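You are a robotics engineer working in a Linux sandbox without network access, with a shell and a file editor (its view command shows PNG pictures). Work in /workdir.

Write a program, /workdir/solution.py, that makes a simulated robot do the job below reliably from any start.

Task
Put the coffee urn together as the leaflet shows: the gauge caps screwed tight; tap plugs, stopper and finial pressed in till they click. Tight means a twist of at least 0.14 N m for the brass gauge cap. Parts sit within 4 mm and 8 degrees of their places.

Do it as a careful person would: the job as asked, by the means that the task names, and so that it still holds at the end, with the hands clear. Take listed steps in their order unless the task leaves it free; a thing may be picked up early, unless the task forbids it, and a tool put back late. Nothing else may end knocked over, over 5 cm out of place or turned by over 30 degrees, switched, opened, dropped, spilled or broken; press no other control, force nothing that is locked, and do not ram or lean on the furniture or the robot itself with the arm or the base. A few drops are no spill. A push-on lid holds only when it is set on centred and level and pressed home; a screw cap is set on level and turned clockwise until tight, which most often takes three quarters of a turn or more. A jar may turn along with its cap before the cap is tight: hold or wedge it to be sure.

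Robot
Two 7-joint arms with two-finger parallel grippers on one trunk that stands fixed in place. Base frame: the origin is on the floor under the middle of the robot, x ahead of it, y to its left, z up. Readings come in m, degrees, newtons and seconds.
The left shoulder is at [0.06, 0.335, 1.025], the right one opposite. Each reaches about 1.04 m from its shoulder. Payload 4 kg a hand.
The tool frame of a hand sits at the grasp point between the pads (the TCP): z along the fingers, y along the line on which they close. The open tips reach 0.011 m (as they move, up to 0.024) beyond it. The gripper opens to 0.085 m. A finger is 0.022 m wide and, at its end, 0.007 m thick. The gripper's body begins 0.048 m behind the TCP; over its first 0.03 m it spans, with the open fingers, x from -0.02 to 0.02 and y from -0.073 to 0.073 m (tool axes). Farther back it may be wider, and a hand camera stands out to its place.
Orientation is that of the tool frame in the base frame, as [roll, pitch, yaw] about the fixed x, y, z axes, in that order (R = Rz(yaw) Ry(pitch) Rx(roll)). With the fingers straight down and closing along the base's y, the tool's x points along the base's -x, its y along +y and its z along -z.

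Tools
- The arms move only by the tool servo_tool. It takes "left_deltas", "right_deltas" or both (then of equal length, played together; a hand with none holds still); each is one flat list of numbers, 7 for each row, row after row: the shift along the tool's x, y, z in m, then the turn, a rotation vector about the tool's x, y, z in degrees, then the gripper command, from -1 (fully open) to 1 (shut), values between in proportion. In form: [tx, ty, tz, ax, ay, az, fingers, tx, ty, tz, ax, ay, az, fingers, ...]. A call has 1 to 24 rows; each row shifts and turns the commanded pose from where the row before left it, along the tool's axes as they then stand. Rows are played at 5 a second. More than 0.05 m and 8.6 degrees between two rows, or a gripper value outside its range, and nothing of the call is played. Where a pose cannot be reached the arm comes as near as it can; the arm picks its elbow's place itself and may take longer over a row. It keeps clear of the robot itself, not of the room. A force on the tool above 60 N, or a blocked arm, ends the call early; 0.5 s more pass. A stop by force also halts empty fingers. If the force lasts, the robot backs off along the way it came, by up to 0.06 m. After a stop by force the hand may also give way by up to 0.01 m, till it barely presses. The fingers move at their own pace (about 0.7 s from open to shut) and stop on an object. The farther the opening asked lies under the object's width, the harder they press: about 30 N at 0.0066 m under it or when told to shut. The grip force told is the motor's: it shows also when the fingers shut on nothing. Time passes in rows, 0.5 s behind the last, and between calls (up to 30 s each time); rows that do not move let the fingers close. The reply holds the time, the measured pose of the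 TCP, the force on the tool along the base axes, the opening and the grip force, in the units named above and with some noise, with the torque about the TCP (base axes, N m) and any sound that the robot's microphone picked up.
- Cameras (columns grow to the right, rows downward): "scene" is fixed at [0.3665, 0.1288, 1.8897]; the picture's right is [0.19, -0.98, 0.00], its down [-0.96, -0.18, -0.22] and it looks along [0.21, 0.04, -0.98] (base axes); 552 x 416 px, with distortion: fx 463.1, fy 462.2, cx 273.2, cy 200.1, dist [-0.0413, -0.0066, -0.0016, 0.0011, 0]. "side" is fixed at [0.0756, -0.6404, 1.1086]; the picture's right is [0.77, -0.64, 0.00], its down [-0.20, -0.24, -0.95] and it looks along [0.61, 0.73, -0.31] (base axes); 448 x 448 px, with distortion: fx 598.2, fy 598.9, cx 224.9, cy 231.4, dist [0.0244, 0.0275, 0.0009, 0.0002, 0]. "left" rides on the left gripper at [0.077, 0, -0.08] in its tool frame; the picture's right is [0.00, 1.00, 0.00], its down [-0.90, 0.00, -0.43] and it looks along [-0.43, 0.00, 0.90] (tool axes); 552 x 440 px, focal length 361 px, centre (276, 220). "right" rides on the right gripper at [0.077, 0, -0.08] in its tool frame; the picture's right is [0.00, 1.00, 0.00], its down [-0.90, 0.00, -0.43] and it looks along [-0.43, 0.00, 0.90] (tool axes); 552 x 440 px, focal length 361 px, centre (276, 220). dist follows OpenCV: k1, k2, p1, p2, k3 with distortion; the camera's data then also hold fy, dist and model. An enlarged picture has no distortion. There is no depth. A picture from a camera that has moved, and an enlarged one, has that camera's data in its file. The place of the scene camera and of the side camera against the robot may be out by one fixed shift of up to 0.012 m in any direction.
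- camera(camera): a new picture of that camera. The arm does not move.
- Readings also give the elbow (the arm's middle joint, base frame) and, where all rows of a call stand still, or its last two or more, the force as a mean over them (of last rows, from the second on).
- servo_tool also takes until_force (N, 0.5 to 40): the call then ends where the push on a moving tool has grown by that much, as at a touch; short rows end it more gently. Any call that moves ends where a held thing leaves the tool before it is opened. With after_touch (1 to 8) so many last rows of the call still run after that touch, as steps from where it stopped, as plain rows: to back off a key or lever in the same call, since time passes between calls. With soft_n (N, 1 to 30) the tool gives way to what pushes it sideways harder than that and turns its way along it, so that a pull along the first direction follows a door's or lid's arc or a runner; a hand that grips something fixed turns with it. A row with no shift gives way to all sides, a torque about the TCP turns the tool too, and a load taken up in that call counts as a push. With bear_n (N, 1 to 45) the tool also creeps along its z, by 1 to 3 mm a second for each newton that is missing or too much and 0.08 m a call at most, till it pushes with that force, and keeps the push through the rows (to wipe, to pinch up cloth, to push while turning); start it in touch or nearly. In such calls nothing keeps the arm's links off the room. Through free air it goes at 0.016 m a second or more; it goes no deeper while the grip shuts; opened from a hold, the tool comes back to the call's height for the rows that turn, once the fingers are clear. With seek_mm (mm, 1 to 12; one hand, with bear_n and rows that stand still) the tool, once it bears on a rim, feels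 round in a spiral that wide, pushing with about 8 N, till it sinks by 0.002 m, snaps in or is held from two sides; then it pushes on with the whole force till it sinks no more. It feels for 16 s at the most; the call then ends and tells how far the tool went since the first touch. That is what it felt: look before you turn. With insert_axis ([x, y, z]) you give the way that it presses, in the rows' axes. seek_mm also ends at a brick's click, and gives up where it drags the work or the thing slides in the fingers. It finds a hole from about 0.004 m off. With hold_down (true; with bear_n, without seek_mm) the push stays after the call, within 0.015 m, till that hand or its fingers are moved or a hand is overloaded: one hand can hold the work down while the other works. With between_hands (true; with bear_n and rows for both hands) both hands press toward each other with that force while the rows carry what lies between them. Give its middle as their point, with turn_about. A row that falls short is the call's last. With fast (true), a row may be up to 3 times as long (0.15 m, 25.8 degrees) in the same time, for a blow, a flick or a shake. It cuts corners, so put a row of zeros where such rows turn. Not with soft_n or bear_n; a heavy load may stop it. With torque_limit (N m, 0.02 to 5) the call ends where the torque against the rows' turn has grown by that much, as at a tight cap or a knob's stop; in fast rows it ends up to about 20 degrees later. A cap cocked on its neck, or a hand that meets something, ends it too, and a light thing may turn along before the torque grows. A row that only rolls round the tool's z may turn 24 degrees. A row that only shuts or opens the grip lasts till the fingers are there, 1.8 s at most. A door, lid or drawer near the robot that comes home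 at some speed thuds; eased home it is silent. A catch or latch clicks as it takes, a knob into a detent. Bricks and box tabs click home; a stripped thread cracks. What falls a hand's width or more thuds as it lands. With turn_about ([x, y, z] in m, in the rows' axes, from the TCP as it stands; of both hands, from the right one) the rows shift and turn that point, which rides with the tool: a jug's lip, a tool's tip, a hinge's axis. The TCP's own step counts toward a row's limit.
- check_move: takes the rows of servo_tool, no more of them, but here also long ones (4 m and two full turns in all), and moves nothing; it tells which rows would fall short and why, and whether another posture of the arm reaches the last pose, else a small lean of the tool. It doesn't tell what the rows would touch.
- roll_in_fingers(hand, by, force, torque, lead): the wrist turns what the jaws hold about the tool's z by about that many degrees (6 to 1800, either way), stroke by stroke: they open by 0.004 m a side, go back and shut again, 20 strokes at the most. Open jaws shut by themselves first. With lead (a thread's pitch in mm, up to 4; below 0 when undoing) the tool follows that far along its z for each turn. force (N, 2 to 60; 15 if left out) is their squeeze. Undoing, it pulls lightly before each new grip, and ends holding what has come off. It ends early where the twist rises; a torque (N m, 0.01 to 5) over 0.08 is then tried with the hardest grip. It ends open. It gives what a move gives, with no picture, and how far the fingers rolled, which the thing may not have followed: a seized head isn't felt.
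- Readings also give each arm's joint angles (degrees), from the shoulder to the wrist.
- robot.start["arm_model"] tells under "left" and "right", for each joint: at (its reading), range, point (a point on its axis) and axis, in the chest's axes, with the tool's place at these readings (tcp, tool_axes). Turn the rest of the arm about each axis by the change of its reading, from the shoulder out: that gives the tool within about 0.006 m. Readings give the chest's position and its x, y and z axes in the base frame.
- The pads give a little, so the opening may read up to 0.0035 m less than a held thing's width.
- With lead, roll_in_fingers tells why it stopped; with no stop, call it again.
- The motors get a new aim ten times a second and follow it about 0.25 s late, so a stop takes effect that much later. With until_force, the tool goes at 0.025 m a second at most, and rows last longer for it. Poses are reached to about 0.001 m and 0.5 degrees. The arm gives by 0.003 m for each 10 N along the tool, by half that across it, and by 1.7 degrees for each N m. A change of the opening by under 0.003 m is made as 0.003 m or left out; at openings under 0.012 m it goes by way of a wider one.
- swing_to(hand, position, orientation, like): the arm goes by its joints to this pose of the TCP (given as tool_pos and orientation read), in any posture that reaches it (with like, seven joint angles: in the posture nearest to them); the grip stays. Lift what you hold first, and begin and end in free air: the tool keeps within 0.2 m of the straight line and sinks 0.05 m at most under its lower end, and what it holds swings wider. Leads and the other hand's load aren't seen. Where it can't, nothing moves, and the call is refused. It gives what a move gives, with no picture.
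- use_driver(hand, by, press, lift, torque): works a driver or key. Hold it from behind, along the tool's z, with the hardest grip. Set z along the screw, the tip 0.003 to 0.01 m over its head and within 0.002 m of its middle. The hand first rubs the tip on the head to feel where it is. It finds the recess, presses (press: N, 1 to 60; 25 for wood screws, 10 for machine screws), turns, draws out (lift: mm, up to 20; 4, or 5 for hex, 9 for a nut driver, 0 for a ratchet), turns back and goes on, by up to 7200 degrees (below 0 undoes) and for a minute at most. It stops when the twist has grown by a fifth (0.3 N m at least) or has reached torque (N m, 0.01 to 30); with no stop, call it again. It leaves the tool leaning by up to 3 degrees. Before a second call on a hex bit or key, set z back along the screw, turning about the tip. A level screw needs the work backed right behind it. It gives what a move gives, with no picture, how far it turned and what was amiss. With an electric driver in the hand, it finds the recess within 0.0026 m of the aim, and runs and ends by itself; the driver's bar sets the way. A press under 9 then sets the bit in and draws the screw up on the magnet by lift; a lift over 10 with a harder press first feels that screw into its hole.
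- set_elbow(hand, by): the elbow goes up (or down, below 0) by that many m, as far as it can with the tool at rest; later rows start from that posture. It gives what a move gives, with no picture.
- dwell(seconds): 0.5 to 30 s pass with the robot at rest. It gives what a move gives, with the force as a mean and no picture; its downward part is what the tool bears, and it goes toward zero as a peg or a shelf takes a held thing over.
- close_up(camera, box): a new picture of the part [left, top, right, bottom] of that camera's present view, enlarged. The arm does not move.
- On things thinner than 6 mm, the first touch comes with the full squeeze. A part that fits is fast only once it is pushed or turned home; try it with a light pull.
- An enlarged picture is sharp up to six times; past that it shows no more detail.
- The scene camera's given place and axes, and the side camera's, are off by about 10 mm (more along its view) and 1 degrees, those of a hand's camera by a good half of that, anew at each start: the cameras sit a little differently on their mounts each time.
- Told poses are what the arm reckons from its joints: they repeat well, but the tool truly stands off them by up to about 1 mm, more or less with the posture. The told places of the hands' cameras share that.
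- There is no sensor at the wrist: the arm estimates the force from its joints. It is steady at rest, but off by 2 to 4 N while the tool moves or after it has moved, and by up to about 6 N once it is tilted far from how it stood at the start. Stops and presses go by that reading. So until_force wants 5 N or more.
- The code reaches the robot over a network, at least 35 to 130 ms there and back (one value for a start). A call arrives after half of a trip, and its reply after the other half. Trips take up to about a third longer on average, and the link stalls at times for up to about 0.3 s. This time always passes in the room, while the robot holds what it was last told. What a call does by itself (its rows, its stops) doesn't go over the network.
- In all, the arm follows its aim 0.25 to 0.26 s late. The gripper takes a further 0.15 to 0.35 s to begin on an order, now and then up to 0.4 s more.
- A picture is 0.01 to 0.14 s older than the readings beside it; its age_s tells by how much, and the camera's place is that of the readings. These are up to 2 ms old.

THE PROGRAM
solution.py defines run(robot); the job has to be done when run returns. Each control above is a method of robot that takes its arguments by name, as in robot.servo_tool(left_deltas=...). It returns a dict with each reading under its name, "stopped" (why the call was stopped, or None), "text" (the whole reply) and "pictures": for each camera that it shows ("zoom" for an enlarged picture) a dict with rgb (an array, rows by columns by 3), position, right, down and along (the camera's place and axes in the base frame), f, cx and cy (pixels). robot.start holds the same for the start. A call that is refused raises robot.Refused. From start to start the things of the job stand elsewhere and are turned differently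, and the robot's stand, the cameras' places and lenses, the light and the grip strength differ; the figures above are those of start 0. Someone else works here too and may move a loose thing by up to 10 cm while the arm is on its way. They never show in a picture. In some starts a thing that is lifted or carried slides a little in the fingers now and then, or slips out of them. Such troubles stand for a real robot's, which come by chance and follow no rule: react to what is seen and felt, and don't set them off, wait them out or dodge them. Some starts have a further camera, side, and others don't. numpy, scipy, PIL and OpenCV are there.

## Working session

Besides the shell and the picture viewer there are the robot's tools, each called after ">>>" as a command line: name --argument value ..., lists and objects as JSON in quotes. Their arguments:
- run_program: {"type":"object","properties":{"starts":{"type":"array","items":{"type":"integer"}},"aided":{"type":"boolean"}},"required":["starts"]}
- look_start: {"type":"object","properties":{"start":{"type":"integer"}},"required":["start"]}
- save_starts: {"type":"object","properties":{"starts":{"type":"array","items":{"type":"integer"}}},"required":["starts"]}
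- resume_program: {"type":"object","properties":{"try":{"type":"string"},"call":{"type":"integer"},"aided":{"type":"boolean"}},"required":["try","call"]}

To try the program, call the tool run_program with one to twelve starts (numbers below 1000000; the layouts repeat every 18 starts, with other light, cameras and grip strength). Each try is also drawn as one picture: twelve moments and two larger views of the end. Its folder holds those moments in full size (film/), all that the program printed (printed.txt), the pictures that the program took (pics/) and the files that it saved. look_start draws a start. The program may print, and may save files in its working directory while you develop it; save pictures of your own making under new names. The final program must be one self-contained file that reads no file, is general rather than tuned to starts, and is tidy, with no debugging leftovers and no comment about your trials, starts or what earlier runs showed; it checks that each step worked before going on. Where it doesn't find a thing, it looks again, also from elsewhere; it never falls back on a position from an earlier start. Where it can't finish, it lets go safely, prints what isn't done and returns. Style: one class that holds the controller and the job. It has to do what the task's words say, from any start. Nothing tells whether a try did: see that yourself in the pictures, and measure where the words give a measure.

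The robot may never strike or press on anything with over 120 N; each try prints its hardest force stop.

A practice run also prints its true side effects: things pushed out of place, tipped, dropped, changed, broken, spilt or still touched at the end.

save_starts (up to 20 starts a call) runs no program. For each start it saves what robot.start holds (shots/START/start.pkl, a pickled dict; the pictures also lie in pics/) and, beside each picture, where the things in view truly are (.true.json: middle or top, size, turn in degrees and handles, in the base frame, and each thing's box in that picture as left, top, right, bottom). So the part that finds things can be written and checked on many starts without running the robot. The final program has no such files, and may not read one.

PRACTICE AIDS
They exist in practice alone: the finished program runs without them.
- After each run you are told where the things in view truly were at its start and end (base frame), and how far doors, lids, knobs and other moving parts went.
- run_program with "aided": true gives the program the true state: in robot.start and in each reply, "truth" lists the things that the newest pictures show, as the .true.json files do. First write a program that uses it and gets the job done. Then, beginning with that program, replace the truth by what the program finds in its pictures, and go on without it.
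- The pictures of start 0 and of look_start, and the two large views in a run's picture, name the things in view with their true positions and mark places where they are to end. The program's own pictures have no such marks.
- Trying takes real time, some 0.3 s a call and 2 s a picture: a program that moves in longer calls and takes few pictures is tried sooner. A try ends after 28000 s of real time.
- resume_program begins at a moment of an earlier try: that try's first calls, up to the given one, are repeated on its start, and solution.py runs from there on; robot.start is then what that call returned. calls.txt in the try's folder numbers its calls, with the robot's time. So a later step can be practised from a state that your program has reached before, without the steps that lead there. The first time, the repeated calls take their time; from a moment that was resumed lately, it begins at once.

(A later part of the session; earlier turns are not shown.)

```bash
cd /workdir; cat src/d_*.py
```

```text
class UrnBuilder:
    """Drives both arms and puts the coffee urn together."""

    def __init__(self, robot):
        self.robot = robot
        self.state = robot.start
        self.fingers = {hand: 85.0 for hand in SIDES}
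        self.mounts = {hand: inverse(self.tool(hand)) @ self.told_camera(robot.start['pictures'][hand])
                       for hand in SIDES}
        self.aims = {hand: None for hand in SIDES}
        self.whites = {}
        self.table = TABLE.z
        self.things = []
        self.last_seen = dict.fromkeys(SHAPES, MIDDLE)
        self.fallen = set()
        self.held = None
        self.awkward = []

    # ------------------------------------------------------------ arms

    def call(self, control, **arguments):
        try:
            reply = getattr(self.robot, control)(**arguments)
        except self.robot.Refused as refusal:
            raise RuntimeError(f'{control} was refused: {refusal}') from refusal
        if 'left_tool_pos' in reply:
            self.state = reply
        return reply

    def tool(self, hand):
        axes = Rotation.from_euler('xyz', self.state[f'{hand}_orientation'], degrees=True).as_matrix()
        return pose_of(1000 * np.array(self.state[f'{hand}_tool_pos']), axes)

    def width(self, hand):
        return 1000 * self.state[f'{hand}_width']

    def grips_something(self, hand):
        """Whether the fingers bear on a thing that keeps them from the opening asked."""
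        if self.fingers[hand] == 0:
            return self.width(hand) > 1.2
        return self.state[f'{hand}_gripper_force'] > 1.2

    def origin(self, hand):
        """Where the next rows begin: at the tool, or at its last aim if something holds it back from there."""
        return self.tool(hand) if self.aims[hand] is None else self.aims[hand]

    def rows(self, hand, poses):
        """One row of servo_tool for each pose."""
        rows = []
        for start, end in zip([self.origin(hand), *poses], poses):
            step = inverse(start) @ end
            turn = Rotation.from_matrix(step[:3, :3]).as_rotvec(degrees=True)
            rows.append([*step[:3, 3] / 1000, *turn, np.clip(1 - self.fingers[hand] / 42.5, -1, 1)])
        return np.array(rows)

    def move(self, hand, *goals, step=35.0, **options):
        """Goes straight from goal to goal, with a short rest at each; gives the last reply."""
        poses = []
        for start, goal in zip([self.origin(hand), *goals], goals):
            poses += between(start, goal, step) + [goal]
        rows = self.rows(hand, poses)
        for first in range(0, len(rows), 24):
            reply = self.call('servo_tool', **{f'{hand}_deltas': rows[first:first + 24].ravel().tolist()}, **options)
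            if reply['stopped']:
                break
        held_back = 'until_force' in options and gap_between(self.tool(hand), goals[-1])[0] > 2.2
        self.aims[hand] = goals[-1] if held_back and not reply['stopped'] and 'out of reach' not in reply['text'] else None
        self.trace(hand, goals[-1], reply)  #DEV
        return reply

    def go(self, hand, *goals, **options):
        """A move through free air that has to arrive."""
        reply = self.move(hand, *goals, **options)
        if not reply['stopped'] and gap_between(self.tool(hand), goals[-1])[0] > 3:
            self.call('dwell', seconds=1.0)
            self.aims[hand] = None
        distance, angle = gap_between(self.tool(hand), goals[-1])
        if reply['stopped'] or distance > 6 or angle > 3:
            raise RuntimeError(f'the {hand} hand did not get where it should: {reply["stopped"] or "out of reach"}')

    def ease_off(self, hand):
        """Takes the aim back to where something holds the tool."""
        if self.aims[hand] is not None:
            self.move(hand, self.tool(hand), step=8)

    def feel_for_hole(self, hand):
        """Bears down lightly and feels round in a spiral till the tool sinks."""
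        self.aims[hand] = None
        rows = self.rows(hand, [self.tool(hand)] * 2)
        reply = self.call('servo_tool', **{f'{hand}_deltas': rows.ravel().tolist()}, bear_n=9, seek_mm=3,
                          insert_axis=(-UP @ self.tool(hand)[:3, :3]).tolist())
        self.trace(hand, None, reply, 'bear')  #DEV
        return reply

    def set_fingers(self, hand, width):
        self.fingers[hand] = width
        row = self.rows(hand, [self.tool(hand)])[0]
        reply = self.call('servo_tool', **{f'{hand}_deltas': [0.0] * 6 + [float(row[6])]})
        self.trace(hand, None, reply)  #DEV
        return reply

    def swing(self, hand, pose, like=EASY_POSTURE):
        angles = Rotation.from_matrix(pose[:3, :3]).as_euler('xyz', degrees=True)
        self.call('swing_to', hand=hand, position=(pose[:3, 3] / 1000).tolist(), orientation=angles.tolist(), like=like)
        self.aims[hand] = None
        self.trace(hand, pose, self.state, 'swing')  #DEV

    def overhead(self, hand, pose):
        """The pose raised above everything on the table."""
        return self.within_reach(hand, shifted(pose, UP * max(FREE_HEIGHT - pose[2, 3], 0)))

    def within_reach(self, hand, pose):
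        """The pose, drawn in level toward the shoulder as far as the arm's length asks."""
        wrist = apply(pose, (0, 0, -310)) - SHOULDERS[hand]
        room = np.sqrt(max(705 ** 2 - wrist[2] ** 2, 1)) / np.hypot(*wrist[:2])
        return shifted(pose, wrist * (1, 1, 0) * min(room - 1, 0))

    def park(self, hand):
        """Takes the hand out of the way and unwinds its arm."""
        if self.tool(hand)[2, 3] < FREE_HEIGHT - 15:
            self.move(hand, self.overhead(hand, self.tool(hand)))
        self.swing(hand, pose_of((470, 70 + 340 * SIDES[hand], FREE_HEIGHT), hand_axes(0, 25)))

    # ------------------------------------------------------------ keeping clear

    def obstacles(self, *without):
        return [(SHAPES[thing.kind], thing.pose) for thing in self.things
                if not any(thing is other for other in (*without, self.held))]

    def gaps(self, points, poses, obstacles, within):
        """Distances from points that ride with the tool through these poses to each solid near them."""
        points = np.vstack([apply(pose, points) for pose in poses])
        heights = points[:, 2].copy()
        over_table = heights.min() - self.table - 0.5
        gaps = [within if over_table > 0 else over_table]
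        for form, pose in obstacles:
            low = points[heights < apply(pose, form.corners)[:, 2].max() + within]
            gaps += gaps_to(form, apply(inverse(pose), low), within)
        return np.array(gaps)

    def strain(self, hand, poses):
        """A cost for poses near the ends of the arm's reach, turned far from its line, or like some that failed."""
        cost = 0.0
        for pose in poses:
            wrist, tcp = apply(pose, [(0, 0, -310), (0, 0, 0)]) - SHOULDERS[hand]
            span, facing = np.linalg.norm(wrist), np.cross(pose[:3, 1], -UP)
            aside = np.degrees(np.arctan2(np.cross(tcp, facing)[2], tcp[:2] @ facing[:2]))
            if not (275 if self.held else 285) < span < 712 or abs(aside) > 160:
                return np.inf
            cost = max(cost, (aside / 35) ** 2 + max(span - 660, 350 - span, 0) / 12)
        failures = [gap_between(poses[-1], pose) for other, pose in self.awkward if other == hand]
        return cost + 15 * sum(distance < 80 and angle < 20 for distance, angle in failures)

    def relief(self):
        """For each 5 mm square of the floor, the height above which a hand or its load passes safely."""
        heights = np.full((400, 400), self.table + 30.0)
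        for thing in self.things:
            if thing is not self.held:
                points = apply(thing.pose, skin_of(thing.kind))
                np.maximum.at(heights, squares(points), points[:, 2])
        return cv2.dilate(heights, cv2.getStructuringElement(cv2.MORPH_ELLIPSE, (9, 9))) + 20

    def way_to(self, hand, goal):
        """Poses that lead to the goal over the things in the way; a load stays as low as they allow."""
        start, points = self.tool(hand), hand_skin(round(max(self.width(hand), self.fingers[hand])))
        stations, relief = [start, *between(start, goal, 30, 12)], self.relief()
        lowest = np.array([pose[2, 3] for pose in stations])
        if self.held:
            points = np.r_[points, apply(self.held.in_hand, skin_of(self.held.kind))]
            lowest[1:-1] = lowest.min()
        for _ in range(2):
            clouds = [apply(pose, points) - UP * pose[2, 3] for pose in stations]
            needs = np.pad([(relief[squares(cloud)] - cloud[:, 2]).max() for cloud in clouds], 1)
            heights = np.max([needs[:-2], needs[1:-1], needs[2:], lowest], axis=0)
            heights = np.minimum(np.maximum.accumulate(heights), np.maximum.accumulate(heights[::-1])[::-1])
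            stations = [self.within_reach(hand, shifted(pose, UP * (height - pose[2, 3])))
                        for pose, height in zip(stations, heights)]
        places = np.array([pose[:3, 3] for pose in (start, *stations, goal)])
        bends = np.linalg.norm(np.diff(places, 2, axis=0), axis=1) > 4
        steps = np.linalg.norm(places[1:-1, None] - places[[0, -1]], axis=2).min(1) > 2
        return list(itertools.compress(stations, bends & steps)) + [goal]

    def travel(self, hand, goal):
        """Brings the hand to the goal, in another posture of the arm if the present one does not get there."""
        other = 'left' if hand == 'right' else 'right'
        if (self.tool(other)[1, 3] - 70) * SIDES[other] < 300 or self.tool(other)[2, 3] < FREE_HEIGHT - 50:
            self.park(other)
        self.awkward.append((hand, goal))
        for attempt in range(3):
            if attempt == 1:
                self.park(hand)
            if attempt == 2:
                self.swing(hand, self.overhead(hand, goal))
            goals = self.way_to(hand, goal)
            if self.can_follow(hand, goals):
                self.awkward.pop()
                return self.go(hand, *goals)
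        raise RuntimeError(f'the {hand} arm cannot reach its goal')

    def can_follow(self, hand, goals):
        reply = self.call('check_move', **{f'{hand}_deltas': self.rows(hand, goals).ravel().tolist()})
        if 'every row' not in reply['text']: self.note('check', reply['text'])  #DEV
        return 'every row is in reach' in reply['text']

    # ------------------------------------------------------------ looking

    @staticmethod
    def told_camera(picture):
        left, _, right = np.linalg.svd(np.array([picture['right'], picture['down'], picture['along']]).T)
        return pose_of(1000 * np.array(picture['position']), left @ right)

    def look(self, hand, box=None):
        """A picture of the hand's camera, or of a box of its view, ready for fitting shapes."""
        if box is None:
            picture = self.call('camera', camera=hand)['pictures'][hand]
        else:
            picture = self.call('close_up', camera=hand, box=box)['pictures']['zoom']
        rgb = np.asarray(picture['rgb'])
        if hand not in self.whites:
            values = rgb.reshape(-1, 3).astype(np.float32)
            light = values.mean(1)
            plain = (np.ptp(values, axis=1) < 0.3 * light) & (light > np.percentile(light, 40))
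            self.whites[hand] = np.median(values[plain], 0)
        view = SimpleNamespace(hand=hand, f=picture['f'], centre=np.array([picture['cx'], picture['cy']]),
                               tool=self.tool(hand), mount=self.mounts[hand], gripper=gripper_shape(self.width(hand))[0],
                               **developed(rgb, self.whites[hand]))
        self.keep(view)  #DEV
        return view

    def look_closer(self, view, points):
        """An enlarged picture of the part of the view in which these points lie."""
        places = pixels(view, np.eye(4), points)
        size = np.array(view.rgb.shape[1::-1])
        half = size / 2 * np.clip(((np.ptp(places, axis=0) + 24) / size).max(), 0.25, 1)
        middle = np.clip((places.min(0) + places.max(0)) / 2, half, size - half)
        return self.look(view.hand, [int(edge) for edge in (*middle - half, *middle + half)])

    def look_from(self, hand, pose):
        self.fingers[hand] = self.fingers[hand] if self.held else 85.0
        self.travel(hand, pose)
        return self.look(hand)

    def stance(self, hand, eye, heading, tilt):
        """The tool's pose that puts the camera at the eye point."""
        axes = hand_axes(heading, tilt)
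        return self.within_reach(hand, pose_of(eye - axes @ self.mounts[hand][:3, 3], axes))

    def viewpoints(self, hand):
        return [self.stance(hand, (x, MIDDLE + y * SIDES[hand], self.table + z), heading * SIDES[hand], tilt)
                for x, y, z, heading, tilt in VIEWPOINTS]

    def overview(self, hand, number=0):
        """A picture of the hand's half of the table; each number is another viewpoint."""
        return self.look_from(hand, self.viewpoints(hand)[number])

    def view_of_urn(self, hand, aside, tilt):
        """A near picture of the urn, from so many degrees off the arm's line to it."""
        middle = apply(self.one_of('urn').pose, (-50, 0, 150))
        heading = np.degrees(np.arctan2(*(middle - SHOULDERS[hand])[1::-1])) + aside * SIDES[hand]
        eye = middle - 270 * hand_axes(heading, tilt) @ self.mounts[hand][:3, 2]
        return self.look_from(hand, self.stance(hand, eye, heading, tilt))

    def calibrate_camera(self, hand):
        """Finds how the camera sits on its mount, first by the fingers, then by the urn seen from three sides."""
        view = self.overview(hand, 1)
        self.mounts[hand] = view.mount = inverse(find_fingers(view, self.width(hand))) @ view.tool @ view.mount
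        if self.one_of('urn') is None:
            self.things.append(SimpleNamespace(kind='urn', seated=True, pose=self.find_urn(view)))
        urn = self.one_of('urn')
        views = [self.view_of_urn(hand, aside, tilt) for aside, tilt in ((-55, 35), (0, 42), (50, 38))]
        for depths in ((-6, -3, 0, 3, 6), (0,)):
            urns = [max((self.settle(view, urn, shifted(urn.pose, UP * depth), 5) for depth in depths),
                        key=lambda fit: fit[1]) for view in views]
            fingers = [(view, find_fingers(view, self.width(hand))) for view in views]
            self.mounts[hand], urn.pose, error = calibrate(views, [fit[0] for fit in urns], fingers)
            self.note('calibrated', hand, [fit[1] for fit in urns], error, urn.pose[:3, 3], yaw_of(urn.pose))  #DEV
            for view in views:
                view.mount = self.mounts[hand]
        self.table = urn.pose[2, 3]
        if error > 1.2:
            raise RuntimeError(f'the {hand} camera does not see the urn clearly')

    def one_of(self, kind):
        return next((thing for thing in self.things if thing.kind == kind), None)

    def find_urn(self, view):
        """The urn's pose, wherever it stands in the view."""
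        anchors = [upright(x, y, self.table, yaw) for x in range(600, 861, 65) for y in range(-85, 306, 65)
                   for yaw in range(-40, 41, 8)]
        urn = self.one_of('urn') or SimpleNamespace(kind='urn')
        fits = [self.settle(view, urn, shifted(pose, UP * depth), 8)
                for _, pose in scan(view, URN, anchors, grid((33, 33, 0), 5), 5)[:4] for depth in (-6, 0, 6)]
        pose, quality = max(fits, key=lambda fit: fit[1])
        self.note('urn', pose[:3, 3], quality)  #DEV
        if quality < 0.3:
            raise RuntimeError('the urn is not to be seen')
        return pose

    def in_front_of(self, view, thing):
        """All that may hide a thing in the view."""
        load = [(SHAPES[self.held.kind], view.tool @ self.held.in_hand)] if self.held else []
        return self.obstacles(thing) + load

    def settle(self, view, thing, pose, reach, pivot=None, by_colour=True):
        """The pose of a thing at rest that lies within reach of a guess, and how well the picture bears it out."""
        bearing, others = pose_of(rotation=pose[:3, :3]), self.in_front_of(view, thing)
        form = warped(SHAPES[thing.kind], bearing)
        if not by_colour:
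            form = altered(form, spots=form.spots[:0])
        if thing.kind == 'urn':
            turn, middle, spreads = 0.4 * reach * (reach > 3), (-50, 0, 170), [2, 2, 1, 0.3, 0.3, 0.5]
        else:
            turn, middle = min(reach * swing_of(thing.kind, pose), 12), middle_of(thing.kind)
            spreads = [2, 2, 0.4, 0, 0, turn]
        pivot = apply(bearing, middle if pivot is None else pivot)
        level = home_in(view, form, pose_of(pose[:3, 3]), (reach, reach, 0), max(reach / 5, 0.8), (0, 0, turn),
                        others, pivot)
        level = refine([view], form, level, spreads, others, pivot)
        quality = likeness(view, form, level, others)
        self.mark(view, SHAPES[thing.kind], level @ bearing, others, quality)  #DEV
        return level @ bearing, quality

    def follow(self, view, thing, reach):
        """A loose thing's pose near where it was, and its likeness; zero if it fits better farther off."""
        pose, quality = self.settle(view, thing, thing.pose, reach)
        if quality < 1.4 * SURE[thing.kind] and thing.kind in WIDE:
            for _, far in scan(view, SHAPES[thing.kind], [pose], grid((100, 100, 0), 3), 3, self.obstacles(thing)):
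                if gap_between(far, pose)[0] > 5 and self.settle(view, thing, far, 4)[1] > quality + 0.08:
                    return pose, 0.0
        return pose, quality

    def rack_places(self, kind):
        rack = self.one_of('rack')
        return [rack.pose @ upright(0, y, RACK_FEET[kind]) for y, owner in RACK_HOLES.items() if rack and owner == kind]

    def candidates(self, view, kind):
        """Likely poses of a loose thing that stands upright in its hole or on the table, the best first."""
        form = SHAPES[kind]
        if kind in RACK_FEET:
            return scan(view, form, self.rack_places(kind), grid((1, 1, 0), 1), 1.5, self.obstacles())
        tiles = np.array([(x + 30, y + 30, self.table) for x in range(*TABLE.x, 60) for y in range(*TABLE.y, 60)])
        places = pixels(view, np.eye(4), tiles)
        tiles = tiles[((places > -25) & (places < np.add(view.rgb.shape[1::-1], 25))).all(1)]
        step = 4.5 if kind in (*WIDE, 'rack') else 2.5
        anchors = [upright(*tile, yaw) for tile in tiles for yaw in (np.arange(-90, 90, 6.5) if kind in OBLONG else [0])]
        return scan(view, form, anchors, grid((32, 32, 0), step), step, peaks=2)

    def vacant(self, kind, pose):
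        """Whether no known thing stands where a thing with this pose would."""
        points = apply(pose, skin_of(kind))
        others = [thing for thing in self.things if not (thing.kind == 'rack' and kind in RACK_FEET)]
        return all(np.hypot(*(thing.pose - pose)[:2, 3]) > 10
                   and min(gaps_to(SHAPES[thing.kind], apply(inverse(thing.pose), points), 1), default=1) > -1.4
                   for thing in others if thing is not self.held)

    def missing(self, kind):
        return COUNTS[kind] - sum(thing.kind == kind for thing in self.things)

    def take_stock(self, view):
        """Forgets loose things that have left their places, and searches for the missing ones that have not fallen."""
        for thing in [thing for thing in self.things if not thing.seated and thing is not self.held]:
            if share_in_sight(view, SHAPES[thing.kind], thing.pose, self.obstacles(thing)) > 0.5:
                quality = self.follow(view, thing, 2)[1]
                if quality < 0.6 * SURE[thing.kind]:
                    quality = self.follow(self.look_closer(view, apply(thing.pose, skin_of(thing.kind))), thing, 3)[1]
                if quality < 0.6 * SURE[thing.kind]:
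                    self.note('gone', thing.kind, quality)  #DEV
                    self.forget(thing)
        for kind in [kind for kind in SURE if self.missing(kind) and kind not in self.fallen]:
            tried = []
            for score, pose in self.candidates(view, kind):
                if not self.missing(kind) or len(tried) > 5 or score < 0.08:
                    break
                if all(gap_between(pose, other)[0] > 8 for other in tried) and self.vacant(kind, pose):
                    tried.append(pose)
                    self.confirm(view, kind, pose)

    def confirm(self, view, kind, guess):
        """Enters a candidate among the known things if a closer look bears it out."""
        thing, reach = SimpleNamespace(kind=kind, seated=False), 1.6 if kind in RACK_FEET else 4.5
        pose, rough = self.settle(view, thing, guess, reach)
        if rough < 0.6 * SURE[kind] or share_in_sight(view, SHAPES[kind], pose, self.obstacles()) < 0.4:
            return
        close = self.look_closer(view, apply(pose, skin_of(kind)))
        thing.pose, quality = self.settle(close, thing, guess if kind in RACK_FEET else pose, reach)
        bars = [self.settle(close, SimpleNamespace(kind=rival), pose, reach)[1] + lead
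                for rival, lead in RIVALS.get(kind, ())]
        self.note('confirm', kind, thing.pose[:3, 3], rough, quality, bars, self.true(kind, thing.pose))  #DEV
        if quality > max([SURE[kind], *bars]):
            self.things.append(thing)

    def clues(self, view, kind):
        """Points at which the view shows something unknown that may be a part of this kind, the clearest first."""
        colour, radius, eye = FALLEN_SHAPES[kind].colour, radius_of(kind), eye_of(view)
        floor = np.stack(np.meshgrid(np.arange(*TABLE.x, 3.0), np.arange(*TABLE.y, 3.0), self.table), -1)[:, :, 0]
        signs = np.linalg.norm(edge_field(view, 4), axis=2) + 0.2 if colour == 'grey' else colour_mask(view, colour)
        cells = sample(signs, pixels(view, np.eye(4), floor)) > 0.5
        alike = [(form, pose) for form, pose in self.obstacles() if colour in ('grey', 'black', form.colour)
                 or (colour, form.colour) in (('brass', 'wood'), ('green', 'greenish'))]
        cells[cells] = ~screened(floor[cells], eye, [(view.gripper, view.tool), *alike], 3)
        weights, points = cv2.GaussianBlur(cells.astype(np.float32), (0, 0), radius / 6) * cells, []
        while len(points) < 5 and weights.max() > 0.015:
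            spot = floor.reshape(-1, 3)[weights.argmax()]
            weights[np.linalg.norm(floor - spot, axis=2) < radius + 15] = 0
            ray = np.linspace(spot, eye, 120)
            points.append(ray[min(screened(ray, eye, self.obstacles(), 0).sum() + int(min(radius, 25) / 5), 80)])
        return points

    def search_fallen(self, view, kind):
        """Searches for a part that may lie in any way: at the clues, where it seems to stand upright, and at its seat."""
        form, middle, radius = FALLEN_SHAPES[kind], middle_of(kind), radius_of(kind)
        if kind == 'glass' and any(self.search_hole(view, place) for place in self.rack_places(kind)):
            return
        poses = [pose for _, pose in self.candidates(view, kind)[:8] if self.vacant(kind, pose)][:1]
        poses += [shifted(self.one_of(base).pose @ seat, UP * 10) for part, base, seat in LEAFLET if part == kind]
        taken = [apply(thing.pose, middle) for thing in self.things if thing.kind == kind]
        step, reach, leads = search_step(kind), min(radius + 3, 36), []
        for point in [apply(pose, middle) for pose in poses] + self.clues(view, kind):
            if (all(np.linalg.norm(point - other) > reach * 0.7 + 6 for other in taken)
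                    and share_in_sight(view, form, pose_of(point - middle)) > 0.3):
                taken.append(point)
                region = point + grid((1, 1, 1), 1) * (radius + 10)
                close = self.look_closer(view, region)
                anchors = [pose_of(point - rotation @ middle, rotation) for rotation in orientations(kind)]
                guesses = scan(close, form, anchors, grid((reach, reach, 0), step), step)[:40]
                self.note('lead', kind, point, guesses and guesses[0][0], guesses and self.true(kind, guesses[0][1]))  #DEV
                if guesses and guesses[0][0] > 0.1:
                    leads.append(SimpleNamespace(close=close, region=region, guesses=guesses))
        for lead in sorted(leads, key=lambda lead: -lead.guesses[0][0])[:3]:
            if self.examine(view, kind, lead):
                break

    def search_hole(self, view, place):
        """Searches for a glass that has dropped back into a hole of the rack and may lean there."""
        form, others = altered(SHAPES['glass'], colour='green'), self.obstacles()
        if not self.vacant('glass', place) or share_in_sight(view, form, place, others) < 0.4:
            return False
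        close = self.look_closer(view, apply(place, [*circle(104, 35), (0, 0, 0)]))
        anchors = [nudged(place, np.r_[0, 0, 0, turn], UP * 10) for turn in grid((16, 16, 0), 1.5)]
        for score, pose in scan(close, form, anchors, grid((1, 1, 0), 1), 1.5, others)[:1]:
            self.note('hole', score, lean_of(pose), self.true('glass', pose))  #DEV
            if score > 0.09:
                self.things.append(SimpleNamespace(kind='glass', seated=False, pose=pose))
                return True
        return False

    def examine(self, view, kind, lead):
        """Looks at a lead from a second viewpoint; enters the part among the known things if both views bear it out."""
        form, guess = FALLEN_SHAPES[kind], lead.guesses[0][1]

        def worth(stance):
            other = altered(view, tool=stance)
            rays = np.array([eye_of(view), eye_of(other)]) - guess[:3, 3]
            spread = np.linalg.norm(np.cross(*rays)) / np.linalg.norm(rays, axis=1).prod()
            return share_in_sight(other, form, guess, self.obstacles()) * min(spread, 0.4)

        second = self.look_from(view.hand, max(self.viewpoints(view.hand), key=worth))
        views = lead.close, self.look_closer(second, lead.region)
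        pose = fit_freely(views, kind, lead.guesses, self.table)
        qualities = [likeness(each, form, pose, self.obstacles()) for each in views]
        for each, quality in zip(views, qualities): self.mark(each, form, pose, self.obstacles(), quality)  #DEV
        pose = self.brought_to_rest(kind, pose, eye_of(view))
        self.note('examined', kind, apply(pose, middle_of(kind)), lean_of(pose), qualities, self.could_rest(kind, pose), self.true(kind, pose))  #DEV
        sure = min(SURE[kind], SURE_FALLEN)
        found = np.mean(qualities) > sure and min(qualities) > 0.6 * sure and self.could_rest(kind, pose)
        if found:
            self.things.append(SimpleNamespace(kind=kind, seated=False, pose=pose))
        return found

    def brought_to_rest(self, kind, pose, eye):
        """A measured pose, set right where it is near a lean at which the part rests, or near its floor."""
        lean = min((0, *LEANS.get(kind, ())), key=lambda lean: abs(lean - lean_of(pose)))
        if abs(lean - lean_of(pose)) < 1 + np.degrees(1 / radius_of(kind)):
            axis = np.cross(UP, pose[:3, 2]) @ pose[:3, :3]
            turn = axis / (np.linalg.norm(axis) + 1e-9) * (lean - lean_of(pose))
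            pose = nudged(pose, np.r_[0, 0, 0, turn], middle_of(kind))
        holes = [place for place in self.rack_places(kind) if gap_between(place, pose)[0] < 12 and lean_of(pose) < 20]
        height = apply(pose, skin_of(kind))[:, 2].min() - (holes[0][2, 3] if holes else self.table)
        sight = apply(pose, middle_of(kind)) - eye
        return shifted(pose, -sight / sight[2] * height) if -5 < height < 2.5 or holes and height < 2.5 else pose

    def could_rest(self, kind, pose):
        """Whether a part with this pose would touch the table or a known thing, and lie inside of neither."""
        points = apply(pose, skin_of(kind))
        gaps = [points[:, 2].min() - self.table]
        for thing in self.things:
            gap = min(gaps_to(SHAPES[thing.kind], apply(inverse(thing.pose), points), 6), default=6)
            if thing.kind == kind and np.linalg.norm(apply(thing.pose, middle_of(kind)) - apply(pose, middle_of(kind))) < 8:
                return False
            gaps.append(max(gap, 0) if thing.kind == 'rack' and kind in RACK_FEET and lean_of(pose) < 25 else gap)
        return -5 < min(gaps) < 6

    def carry_along(self, base, pose):
        """Enters a thing's new pose; what sits on the urn goes along with it."""
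        change = pose @ inverse(base.pose)
        for thing in [thing for thing in self.things if thing.seated] if base.kind == 'urn' else [base]:
            thing.pose = change @ thing.pose

    def forget(self, thing, fallen=False):
        if fallen:
            self.fallen.add(thing.kind)
        self.last_seen[thing.kind] = thing.pose[1, 3]
        self.things = [other for other in self.things if other is not thing]
```

```bash
cd /workdir; cat src/e_*.py
```

```text
    # ------------------------------------------------------------ planning

    def cheapest(self, hand, part, grip, options, load=False):
        """The best of the options, once reach and room along each way from the part into free air are counted in."""
        for option in options:
            option.cost += self.strain(hand, option.way)
        best, obstacles, least = SimpleNamespace(cost=np.inf), self.obstacles(part), -2.5 if self.held else 0.3
        for option in sorted(options, key=lambda option: option.cost):
            if option.cost >= best.cost:
                break
            way, opened = option.way, hand_skin(round(option.opening))
            if self.gaps(opened, way[:1], obstacles, 1).min() < least:
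                continue
            first, *later = [between(a, b, 12) for a, b in zip(way, way[1:])]
            later = sum(later, []) + [shifted(way[-1], UP * rise) for rise in range(30, 240, 30)]
            gaps = np.r_[self.gaps(hand_skin(round(grip.width)), way[:1], obstacles, 7),
                         self.gaps(opened, way[:1] + first + later, obstacles, 7)]
            if gaps.min() < least:
                continue
            if load:
                carried = [shifted(pose, option.lift) @ inverse(grip.pose) for pose in first * option.slanted + later]
                if self.gaps(skin_of(part.kind), carried, obstacles, 1).min() < -1:
                    continue
            option.cost += (np.maximum(7 - gaps, 0) ** 2).sum() / 6
            best = min(best, option, key=lambda option: option.cost)
        return best

    def plan_pick(self, hand, part, grip):
        """The way from the grasp back into free air, with the opening and the part's pose that go with it."""
        how, wide, options = HANDLING[part.kind], part.kind in WIDE, []
        for pose in spins(part.kind, part.pose):
            grasp = pose @ grip.pose
            askew = 0 if wide else abs(grasp[2, 1])
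            if grasp[2, 2] > -0.4 or askew > 0.35:
                continue
            off, back = how.lift * (pose[:3, 2] if wide else UP), np.cross(grasp[:3, 1], UP)
            retreats = [(0, 0 * back), (3, 35 * back), (4, 70 * back)] + [(9, self.way_out(part.kind))] * (how.slide > 0)
            routes = [(cost, off, off + UP * 15 + retreat, False) for cost, retreat in retreats]
            routes += [(10, -25 * grasp[:3, 2], -length * grasp[:3, 2], True) for length in (60, 110) if not wide]
            for (cost, near, far, slanted), (rank, spare) in itertools.product(routes, enumerate(how.spare)):
                options.append(SimpleNamespace(
                    cost=cost + 2 * rank + 40 * askew, way=[grasp, shifted(grasp, near), shifted(grasp, far)], pose=pose,
                    opening=grip.width + spare, lift=how.lift * UP - off, slanted=slanted))
        return self.cheapest(hand, part, grip, options, load=True)

    def plan_place(self, hand, part, grip, base, seat):
        """The way from the seat back into free air, with the opening and the seat as turned for this hand."""
        how, options = HANDLING[part.kind], []
        for pose in spins(part.kind, seat):
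            home = base.pose @ pose @ grip.pose
            way = [home, shifted(home, UP * (how.entry + 5))]
            way.append(shifted(way[-1], self.way_out(part.kind)))
            if home[2, 2] < 0.2:
                options.append(SimpleNamespace(cost=0, way=way, opening=grip.width + how.spare[-1], seat=pose))
        return self.cheapest(hand, part, grip, options)

    def plan_set_down(self, hand, part, grip):
        """The way up from the roomiest place on the hand's half of the table, with the part as upright as can be."""
        spots = np.array([(x, MIDDLE + y * SIDES[hand]) for x in range(560, 681, 20) for y in range(140, 381, 20)])
        taken = np.vstack([apply(thing.pose, skin_of(thing.kind)[::3]) for thing in self.things if thing is not part])
        room = np.linalg.norm(spots[:, None] - taken[:, :2], axis=2).min(1)
        spot = spots[np.argmax(np.minimum(room, 110) - 0.02 * np.linalg.norm(spots - spots.mean(0), axis=1))]
        options = []
        for (lean, rest), yaw in itertools.product(rests(part.kind), range(0, 360, 20)):
            down = upright(*spot, self.table, yaw) @ rest @ grip.pose
            next_grasp = pose_of((*spot, self.table + 50), hand_axes(yaw, 90 - lean))
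            if down[2, 2] < -0.4:
                cost = lean / 2 + (min(self.strain(hand, [next_grasp]), 40) if 0 < lean < 180 else 0)
                options.append(SimpleNamespace(cost=cost, way=[down, shifted(down, UP * 40)],
                                               opening=grip.width + HANDLING[part.kind].spare[-1]))
        return self.cheapest(hand, part, grip, options)

    def way_out(self, kind):
        """From just over a part's entry to where the way up is free."""
        slide = HANDLING[kind].slide
        return -slide * self.one_of('urn').pose[:3, 0] if slide else UP * 18

    def plan(self, kind, base, seat):
        """Which loose part to take, with which hand and how: for its seat, or else for a better place on the table."""
        for final in (True, False):
            plans = []
            for grip, part, hand in itertools.product(sorted(grips(kind, final), key=lambda grip: grip.cost),
                                                      self.loose(kind), SIDES):
                if grip.cost >= min((plan.cost for plan in plans), default=np.inf) or len(plans) > 11:
                    break
                if (part.pose[1, 3] - MIDDLE) * SIDES[hand] < -120:
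                    continue
                plan = self.plan_pick(hand, part, grip)
                if plan.cost == np.inf:
                    continue
                end = self.plan_place(hand, part, grip, base, seat) if final else self.plan_set_down(hand, part, grip)
                if end.cost < np.inf:
                    cost = grip.cost + plan.cost + end.cost
                    plans.append(altered(plan, cost=cost, hand=hand, part=part, grip=grip, final=final))
            if plans:
                return min(plans, key=lambda plan: plan.cost)
        for part in self.loose(kind):
            self.forget(part)
        raise RuntimeError(f'there is no room to take the {kind}')

    # ------------------------------------------------------------ taking a part

    def loose(self, kind):
        return [thing for thing in self.things if thing.kind == kind and not thing.seated]

    def find(self, kind, attempt):
        """Makes sure that a loose part of this kind is known and still there, looking from more places if need be."""
        side = self.loose(kind)[0].pose[1, 3] if self.loose(kind) else self.last_seen[kind]
        hands = sorted(SIDES, key=lambda hand: -SIDES[hand] * (side - MIDDLE))
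        numbers = np.roll(range(len(VIEWPOINTS)), -(attempt // 2))
        for some in (numbers[:2], numbers[2:]):
            for hand, number in itertools.product(hands, some):
                view = self.overview(hand, number)
                self.take_stock(view)
                if self.missing(kind) and (kind in self.fallen or not self.loose(kind)):
                    self.search_fallen(view, kind)
                if self.loose(kind):
                    return
        raise LookupError(f'the {kind} is nowhere to be seen')

    def pick(self, plan):
        """Takes a part as planned, after a last look at where it is."""
        hand, part, grip = plan.hand, plan.part, plan.grip
        self.note('pick', part.kind, hand, plan.cost, plan.opening, yaw_of(plan.pose), lean_of(grip.pose))  #DEV
        if lean_of(part.pose) > 10 or not plan.final: self.note('!', 'lean', lean_of(part.pose), 'final', plan.final, 'w', grip.width, 'world', 180 - lean_of(plan.way[0]))  #DEV
        self.fingers[hand] = plan.opening
        self.travel(hand, plan.way[-1])
        view = self.look(hand)
        pose, quality = self.follow(view, part, 5)
        self.note('before', pose[:3, 3] - part.pose[:3, 3], quality, self.true(part.kind, pose))  #DEV
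        if quality < 0.6 * SURE[part.kind]:
            part.pose, quality = self.follow(view, part, 16)
            if quality < 1.3 * SURE[part.kind]:
                self.forget(part)
            raise RuntimeError(f'the {part.kind} is not where it was')
        way, part.pose = [pose @ inverse(part.pose) @ step for step in plan.way], pose
        self.go(hand, way[1], step=15)
        self.move(hand, way[0], step=10, until_force=8)
        grasp = self.tool(hand)
        if gap_between(grasp, way[0])[0] < 3:
            self.set_fingers(hand, grip.squeeze)
        if not (self.grips_something(hand) and (grip.squeeze or abs(self.width(hand) - grip.width + 0.3) < 2.2)):
            self.set_fingers(hand, plan.opening)
            self.move(hand, *way[1:], step=12)
            self.awkward.append((hand, way[-1]))
            self.forget(part, fallen=True)
            raise RuntimeError(f'the fingers did not get round the {part.kind}')
        part.in_hand = inverse(grasp) @ way[0] @ inverse(grip.pose)
        part.in_hand[1, 3] = inverse(grip.pose)[1, 3]
        part.hand, part.grip, part.final, self.held = hand, grip, plan.final, part
        lifted = [shifted(step, plan.lift) for step in way[1:]]
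        if self.move(hand, *lifted, step=12)['stopped']:
            self.move(hand, lifted[-1], step=12, until_force=10)
        self.check_grip(self.look(hand))

    def check_grip(self, view):
        """Makes sure that the part is still in the fingers, and measures how it sits there."""
        part = self.held
        form, known = SHAPES[part.kind], view.tool @ part.in_hand
        if not self.grips_something(part.hand):
            part.pose, self.held = known, None
            self.forget(part, fallen=True)
            raise RuntimeError(f'the {part.kind} has slipped out of the fingers')
        if part.grip.squeeze:
            form = warped(form, np.diag([1, self.width(part.hand) / part.grip.width, 1, 1]))
        if part.final:
            pose, quality = fit_in_fingers(view, form, known, self.obstacles(), part.kind in WIDE)
            self.mark(view, SHAPES[part.kind], pose, self.obstacles(), quality)  #DEV
            self.note('grip', quality, self.true(part.kind, pose))  #DEV
            if gap_between(known, pose)[0] > 2: self.note('slid', (inverse(known) @ pose)[:3, 3], gap_between(known, pose)[1])  #DEV
            if quality > 0.3:
                part.in_hand = inverse(view.tool) @ pose

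    def set_down(self):
        """Sets the held part down on the table, to be searched for and taken anew."""
        part, hand = self.held, self.held.hand
        plan = self.plan_set_down(hand, part, altered(part.grip, pose=inverse(part.in_hand)))
        if plan.cost == np.inf:
            raise RuntimeError(f'there is no room to set the {part.kind} down')
        down, above = plan.way
        self.travel(hand, above)
        self.awkward.append((hand, above))
        self.move(hand, shifted(down, UP * 12), shifted(down, -UP), step=8, until_force=6)
        self.ease_off(hand)
        self.set_fingers(hand, plan.opening)
        part.pose, self.held = down @ part.in_hand, None
        self.note('!', 'set down', lean_of(part.pose), 180 - lean_of(down), self.true(part.kind, part.pose))  #DEV
        self.forget(part, fallen=True)
        self.move(hand, above, step=12)

    # ------------------------------------------------------------ putting it in

    def check_base(self, view, base, seat):
        """Measures anew the thing that a part goes on; what sits on the urn goes along with it."""
        if share_in_sight(view, SHAPES[base.kind], base.pose, self.in_front_of(view, base)) < 0.22:
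            return
        pose, quality = self.settle(view, base, base.pose, 3, seat[:3, 3], by_colour=False)
        self.note('base', base.kind, apply(pose, seat[:3, 3]) - apply(base.pose, seat[:3, 3]), yaw_of(pose), quality)  #DEV
        if quality < 0.25:
            raise RuntimeError(f'the {base.kind} is not to be seen where it was')
        self.carry_along(base, pose)

    def place(self, base, seat):
        """Brings the held part into its seat on the base and lets it go."""
        part, hand, how = self.held, self.held.hand, HANDLING[self.held.kind]
        plan = self.plan_place(hand, part, altered(part.grip, pose=inverse(part.in_hand)), base, seat)
        if plan.cost == np.inf:
            part.final = False
            raise RuntimeError(f'there is no room to put the {part.kind} in as it is held')

        def above(height, aside=(0, 0, 0)):
            home = base.pose @ plan.seat
            home = upright(*home[:3, 3] - how.short * base.pose[:3, 0], yaw_of(home))
            return shifted(home, UP * height + aside) @ inverse(part.in_hand)

        def look():
            view = self.look(hand)
            self.check_grip(view)
            self.check_base(view, base, plan.seat)

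        self.note('place', plan.cost, yaw_of(plan.seat))  #DEV
        self.travel(hand, plan.way[-1])
        look()
        try:
            if how.slide:
                self.go(hand, above(how.entry + 6, self.way_out(part.kind)), step=10)
            for aside in TRIES_ASIDE:
                self.move(hand, above(how.entry + 6, aside), step=10, until_force=10)
                look()
                self.go(hand, above(how.entry + 4, aside))
                if (self.slip_on if how.squeeze else self.insert)(part, above(0, aside)):
                    break
            else:
                part.final = False
                raise RuntimeError(f'the {part.kind} does not go into its seat')
            if how.short:
                self.move(hand, shifted(self.tool(hand), (how.short - 1) * base.pose[:3, 0]), step=2)
            self.set_fingers(hand, plan.opening)
            if how.squeeze and self.sticks(part, above(0)):
                part.final = False
                raise RuntimeError(f'the {part.kind} got stuck on the end of the glass')
        except RuntimeError:
            self.leave(hand, part.kind, above(how.entry + 6)[2, 3] - self.tool(hand)[2, 3])
            raise
        part.pose, part.seated, self.held = base.pose @ plan.seat, True, None
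        self.leave(hand, part.kind)

    def slip_on(self, seal, home):
        """Lets the squeezed seal round out on the end of the glass and slides it down from there."""
        how = HANDLING[seal.kind]
        self.move(seal.hand, shifted(home, UP * (how.entry + 0.5)), step=2)
        self.set_fingers(seal.hand, how.width - 2.2)
        self.move(seal.hand, shifted(home, UP * 0.5), step=1.5, until_force=25)
        self.ease_off(seal.hand)
        self.note('height', 0.0, self.true(seal.kind, self.tool(seal.hand) @ seal.in_hand))  #DEV
        return True

    def sticks(self, seal, home):
        """Feels whether a seal that was let go has stayed above its seat; if so, draws it off the glass."""
        hand, how = seal.hand, HANDLING[seal.kind]
        opening = self.fingers[hand]
        self.move(hand, shifted(home, UP * 10), step=4)
        self.set_fingers(hand, 14.5)
        stuck = self.grips_something(hand) and self.width(hand) > 14
        self.note('!' if stuck else 'free', self.width(hand), self.true(seal.kind, home @ seal.in_hand))  #DEV
        self.set_fingers(hand, opening)
        if stuck:
            self.move(hand, shifted(home, UP * 5.5), step=4, until_force=8)
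            self.set_fingers(hand, 15.5)
            self.move(hand, shifted(home, UP * (how.entry + 4)), step=5)
            self.set_fingers(hand, how.squeeze - 1)
        return stuck

    def insert(self, part, home):
        """Lowers the tool from just over the part's guides to its home pose; tells whether the part went in."""
        hand, how = part.hand, HANDLING[part.kind]

        def height():
            return self.tool(hand)[2, 3] - home[2, 3]

        for _ in range(3):
            levels = [level for level in (how.entry - 8, 17) if 2 < level < min(how.entry, height()) - 5]
            for level in levels + [-1.5]:
                if self.move(hand, shifted(home, UP * level), step=8, until_force=8)['stopped']:
                    break
            self.note('height', height(), self.true(part.kind, self.tool(hand) @ part.in_hand))  #DEV
            before = height()
            if before < (7 if how.clicks else 3) or part.kind == 'tray' or part.kind == 'glass' and before > 85:
                break
            self.feel_for_hole(hand)
            if height() > before - 1.5:
                break
            home[:2, 3] = self.tool(hand)[:2, 3]
        # A part that has slid down or sagged in the fingers arrives early.
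        done = height() < (3.5 if part.kind in WIDE and part.kind != 'tray' else min(how.entry - 1, 12))
        if done and how.clicks:
            done = any('snap' in self.move(hand, shifted(home, -UP * 28), step=4, until_force=force)['text']
                       for force in (22, 36))
        self.ease_off(hand)
        return done

    def leave(self, hand, kind, lift=24):
        """Draws the hand back from a part's seat."""
        lifted = shifted(self.tool(hand), UP * lift)
        self.move(hand, lifted, self.within_reach(hand, shifted(lifted, self.way_out(kind))), step=12)

    def inspect(self, hand, part):
        """The pose of a part near its seat as measured from two viewpoints, and how well they bear it out."""
        first = self.look(hand)
        pose, quality = self.settle(first, part, part.pose, 3)
        raised = shifted(self.tool(hand), UP * 15)
        self.move(hand, raised, shifted(raised, 110 * np.cross(raised[:3, 1], UP)))
        second = self.look(hand)
        pose, support = triangulate(first, second, SHAPES[part.kind], pose, np.arange(-3, 13), self.obstacles(part))
        self.mark(second, SHAPES[part.kind], pose, self.obstacles(part), support)  #DEV
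        self.note('seated', part.kind, pose[:3, 3] - part.pose[:3, 3], quality, support, self.true(part.kind, pose, True))  #DEV
        return pose, min(quality, support)

    def check_seat(self, part):
        """Makes sure that a part that was let go sits as it should; if not, it counts as loose again."""
        if part.kind == 'grid':
            view = self.look(part.hand)
            sits = tint(view, SHAPES['grid'], part.pose, np.zeros((1, 3)), self.obstacles(part))[0] > 0.7
        elif part.kind == 'tray':
            view, urn = self.view_of_urn(part.hand, 15, 40), self.one_of('urn')
            self.check_base(view, urn, inverse(urn.pose) @ part.pose)
            pose, quality = self.settle(view, part, part.pose, 10)
            distance, angle = gap_between(pose, part.pose)
            self.note('seated', part.kind, (inverse(urn.pose) @ pose)[:3, 3], quality, self.true(part.kind, pose, True))  #DEV
            part.pose, sits = pose, quality > SURE['tray'] and distance < 3.3 and angle < 4
        else:
            pose, quality = self.inspect(part.hand, part)
            part.pose[:2, 3], sits = pose[:2, 3], quality > 0.15
        if not sits:
            self.forget(part, fallen=True)
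            raise RuntimeError(f'the {part.kind} does not sit as it should')

    def roll(self, hand, degrees):
        """Turns a cap on its thread; gives the degrees rolled and whether the twist rose to the torque."""
        reply = self.call('roll_in_fingers', hand=hand, by=degrees, force=20, torque=CAP_TORQUE,
                          lead=np.sign(degrees) * CAP_PITCH)
        self.aims[hand] = None
        self.trace(hand, None, reply)  #DEV
        rolled = re.search(r'fingers rolled: -?([\d.]+)', reply['text'])
        return np.sign(degrees) * float(rolled[1] if rolled else 0), 'rose to the torque' in reply['text']

    def tighten(self, cap, attempt):
        """Screws a cap that rests on its neck down until the twist rises."""
        urn = self.one_of('urn')
        seat = min((upright(*at, 204 + tip_of(28)) for at in GAUGES),
                   key=lambda seat: gap_between(urn.pose @ seat, cap.pose)[0])

        def above(height):
            return pose_of(apply(urn.pose @ seat, UP * height), hand_axes(0, 0))

        hand = min(SIDES, key=lambda hand: self.strain(hand, [above(40)]))
        if attempt:
            self.check_urn(hand)
        self.fingers[hand] = 40
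        self.travel(hand, above(40))
        self.check_base(self.look(hand), urn, inverse(urn.pose) @ cap.pose)
        try:
            self.go(hand, above(20), step=15)
            self.go(hand, above(0), step=10, until_force=8)
            for _ in range(3):
                rolled, tight = self.roll(hand, 1500)
                cap.rolled += rolled
                if tight:
                    break
            if tight and cap.rolled < CAP_LEAST_TURN:
                self.roll(hand, -cap.rolled - 60)
                cap.rolled = 0
                raise RuntimeError('the cap sits cocked on its thread')
            if not tight:
                raise RuntimeError('the cap does not get tight')
        finally:
            self.set_fingers(hand, 42)
            self.leave(hand, 'cap')
        cap.pose = shifted(cap.pose, -UP * CAP_TRAVEL)

    # ------------------------------------------------------------ the job

    def check_urn(self, hand):
        """Looks whether the urn still stands where it did, and finds it anew if not."""
        urn, view = self.one_of('urn'), self.overview(hand, 1)
        if self.settle(view, urn, urn.pose, 2)[1] < 0.4:
            self.carry_along(urn, self.find_urn(view))

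    def put_in(self, kind, base, seat, attempt):
        """One attempt at a step of the leaflet, going on from wherever the last one ended."""
        if self.held is None:
            self.find(kind, attempt)
            plan = self.plan(kind, base, seat)
            if kind == 'tray':  # The camera faces away from the urn while the tray goes in.
                self.check_base(self.view_of_urn(plan.hand, 15, 40), base, seat)
            self.pick(plan)
        else:
            self.check_grip(self.look(self.held.hand))
            if self.held.final:
                self.check_urn(self.held.hand)
        part = self.held
        if not part.final:
            self.set_down()
            raise RuntimeError(f'the {kind} has to be taken anew')
        self.place(base, seat)
        self.check_seat(part)
        return part

    def persist(self, attempts, step, *arguments):
        """Does a step, and tries again where it fails."""
        for attempt in range(attempts):
            try:
                return step(*arguments, attempt)
            except RuntimeError as trouble:
                if attempt == attempts - 1:
                    raise
                print(f'Trying again: {trouble}.')

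    def prepare(self, hand, attempt):
        self.park(hand)
        self.calibrate_camera(hand)
        self.take_stock(self.overview(hand))

    def assemble(self, steps):
        """Works through the steps, striking off each one that is done."""
        self.park('right')
        for hand in SIDES:
            self.persist(3, self.prepare, hand)
        while steps:
            kind, base, seat = steps[0]
            self.awkward = []
            part = self.persist(12, self.put_in, kind, self.one_of(base), seat)
            if kind == 'cap':
                part.rolled = 0
                self.persist(3, self.tighten, part)
            steps.pop(0)

    def withdraw(self, hand, attempt):
        """Sets down what the hand still holds and takes it clear."""
        if self.held and self.held.hand == hand and self.grips_something(hand):
            self.set_down()
        self.park(hand)

    def build(self):
        steps = list(LEAFLET)
        try:
            self.assemble(steps)
            print('The coffee urn is put together.')
        except Exception as trouble:
            if not isinstance(trouble, (RuntimeError, LookupError)) or isinstance(trouble, (KeyError, IndexError)): print(traceback.format_exc())  #DEV
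            print(f'Stopped: {trouble}. Not done: {", ".join(kind for kind, _, _ in steps)}.')
        for hand in SIDES:
            try:
                self.persist(3, self.withdraw, hand)
            except RuntimeError as trouble:
                print(f'The {hand} hand is not clear: {trouble}.')


def run(robot):
    UrnBuilder(robot).build()
```

```bash
cd /workdir; cat dev/hooks.py; cat tools/build.sh; cat tools/a.sh; cat dev/ed.py
```

```text
# ---- development hooks
import pickle, time, contextlib, traceback
np.set_printoptions(precision=2, suppress=True, linewidth=200)
NAMES={'pot':'inner coffee pot','basket':'brass filter basket','spreader':'water spreader','lid':'domed urn lid','tray':'urn drip tray','grid':'black drip grid','glass':'gauge glass','seal':'orange gauge seal','finial':'brass finial','cap':'brass gauge cap','blue plug':'blue tap plug','red plug':'red tap plug','stopper':'black filler stopper'}
HALF={'pot':60,'basket':30.5,'spreader':13,'lid':45,'tray':10,'grid':14,'glass':52,'seal':4.5,'finial':18.5,'cap':14,'blue plug':21,'red plug':21,'stopper':14}
def _fmt(x):
    if isinstance(x,(float,np.floating)): return f'{x:.2f}'
    if isinstance(x,np.ndarray): return '['+' '.join(f'{v:.1f}' for v in x.ravel())+']'
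    if isinstance(x,(list,tuple)): return '('+' '.join(_fmt(v) for v in x)+')'
    return str(x)
def _note(self,*a): print('  ',*[_fmt(x) for x in a],flush=True)
def _trace(self,hand,goal,r,tag=''):
    T=self.tool(hand); e=''
    if goal is not None: e='e'+_fmt(T[:3,3]-goal[:3,3])+_fmt(Rotation.from_matrix(T[:3,:3]@goal[:3,:3].T).as_rotvec(degrees=True))
    extra=[l[:150] for l in r['text'].split('\n') if l.strip() and not l.startswith(('left_','right_','chest','t:')) and 'joints allow' not in l]
    print(f"#{self.n} t={r['t']:.0f} {hand[0]}{tag} {_fmt(T[:3,3])} {e} F{_fmt(np.array(r[hand+'_wrist_force']))} w={self.width(hand):.1f} g={r[hand+'_gripper_force']} j={np.round(r[hand+'_joint angles']).astype(int).tolist()} {extra or ''}".replace(', ',','),flush=True)
def _keep(self,view):
    view.index=len(self.views); view.marks=[]; view.truth=self.truth; view.width=self.width(view.hand); view.n=self.n; view.white=self.whites[view.hand]; view.things=[altered(t) for t in self.things]; view.table=self.table; self.views.append(view); print(f'   pic {view.index} #{self.n}')
    for v in self.views[:-6]:
        for k in('tone','smooth','fields','hues'): v.__dict__.pop(k,None) if v.index<len(self.views)-30 else None
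def _mark(self,view,form,pose,others,q):
    view.marks.append(([k for k,f in [*SHAPES.items(),*FALLEN_SHAPES.items()] if f is form][0],pose,q,pixels(view,pose,outline(view,form,pose,6*pixel_size(view,pose),others)[0]).astype(np.float32)))
def _true(self,kind,pose,rel=False):
    c=[t for t in self.truth or [] if t['name']==NAMES.get(kind)]
    if not c: return ''
    mid=apply(pose,(0,0,HALF[kind])); t=min(c,key=lambda t:np.linalg.norm(np.array(t['centre'])*1000-mid)); p=np.array(t['centre'])*1000
    return f"| true-est {_fmt(p-mid)} tilt {abs(round(t['tilt']-lean_of(pose))) if lean_of(pose)>20 else min(t['tilt'],180-t['tilt']) if kind in REVERSIBLE else t['tilt']}"+(f" at {_fmt(p-(717,110,720))} z {_fmt(np.array(t['foot_top_z'])*1000-720)} yaw {t['yaw']}" if rel else '')
_call=UrnBuilder.call
CAP=[1500]
def _call2(self,control,**k):
    if time.time()-self.began>CAP[0]: raise KeyboardInterrupt('time cap')
    t=time.time(); r=_call(self,control,**k); self.n+=1
    s=self.spent.setdefault(control,[0,0]); s[0]+=1; s[1]+=time.time()-t
    if r.get('truth'): self.truth=r['truth']
    return r
UrnBuilder.note=_note; UrnBuilder.trace=_trace; UrnBuilder.keep=_keep; UrnBuilder.mark=_mark; UrnBuilder.true=_true; UrnBuilder.call=_call2
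def run(robot):
    b=UrnBuilder(robot); b.views=[]; b.began=time.time(); b.n=0; b.spent={}; b.truth=robot.start.get('truth'); t=time.time()
    with open('out.txt','w') as f, contextlib.redirect_stdout(f):
        try: b.build()
        except (Exception,KeyboardInterrupt): print(traceback.format_exc())
        print('spent',{k:(v[0],round(v[1])) for k,v in b.spent.items()},round(time.time()-t),'cpu',round(time.process_time()))
        pickle.dump([{**{k:v for k,v in vars(v).items() if k not in('tone','smooth','fields','hues','gripper','rgb')},'png':cv2.imencode('.png',v.rgb)[1]} for v in b.views],open('log.pkl','wb'))
    print(*[l[:200] for l in open('out.txt').read().split('\n') if l and not l.startswith(('#','  '))][-12:],sep='\n')
#!/bin/bash
cd /workdir
if [ "$1" = final ]; then cat src/[a-e]_*.py | grep -v '#DEV' > solution.py; else cat src/[a-e]_*.py dev/hooks.py $1 > solution.py; fi
python3 -c "import ast;ast.parse(open('/workdir/solution.py').read())" && wc -l solution.py
#!/bin/bash
# a.sh run-number : only the lines with anomalies
cd /workdir; python3 tools/s.py $(ls runs | grep "^$1") | grep 'start\|!!\|<\|SEEK\|thud' | cut -c1-${W:-330}
def sub(path, old, new, cnt=1):
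    s=open(path).read(); assert s.count(old)>=1,(path,old); open(path,'w').write(s.replace(old,new) if cnt==0 else s.replace(old,new,cnt))
def cut(path, a, b, new):
    s=open(path).read(); i=s.index(a); j=s.index(b,i) if b else len(s); open(path,'w').write(s[:i]+new+s[j:])
A,B,C,D,E=['/workdir/src/'+n for n in('a_geometry.py','b_models.py','c_vision.py','d_robot.py','e_job.py')]
```

```bash
cd /workdir; tools/build.sh; cp -r src /tmp/src_ctx9a
```

```text
1815 solution.py
```

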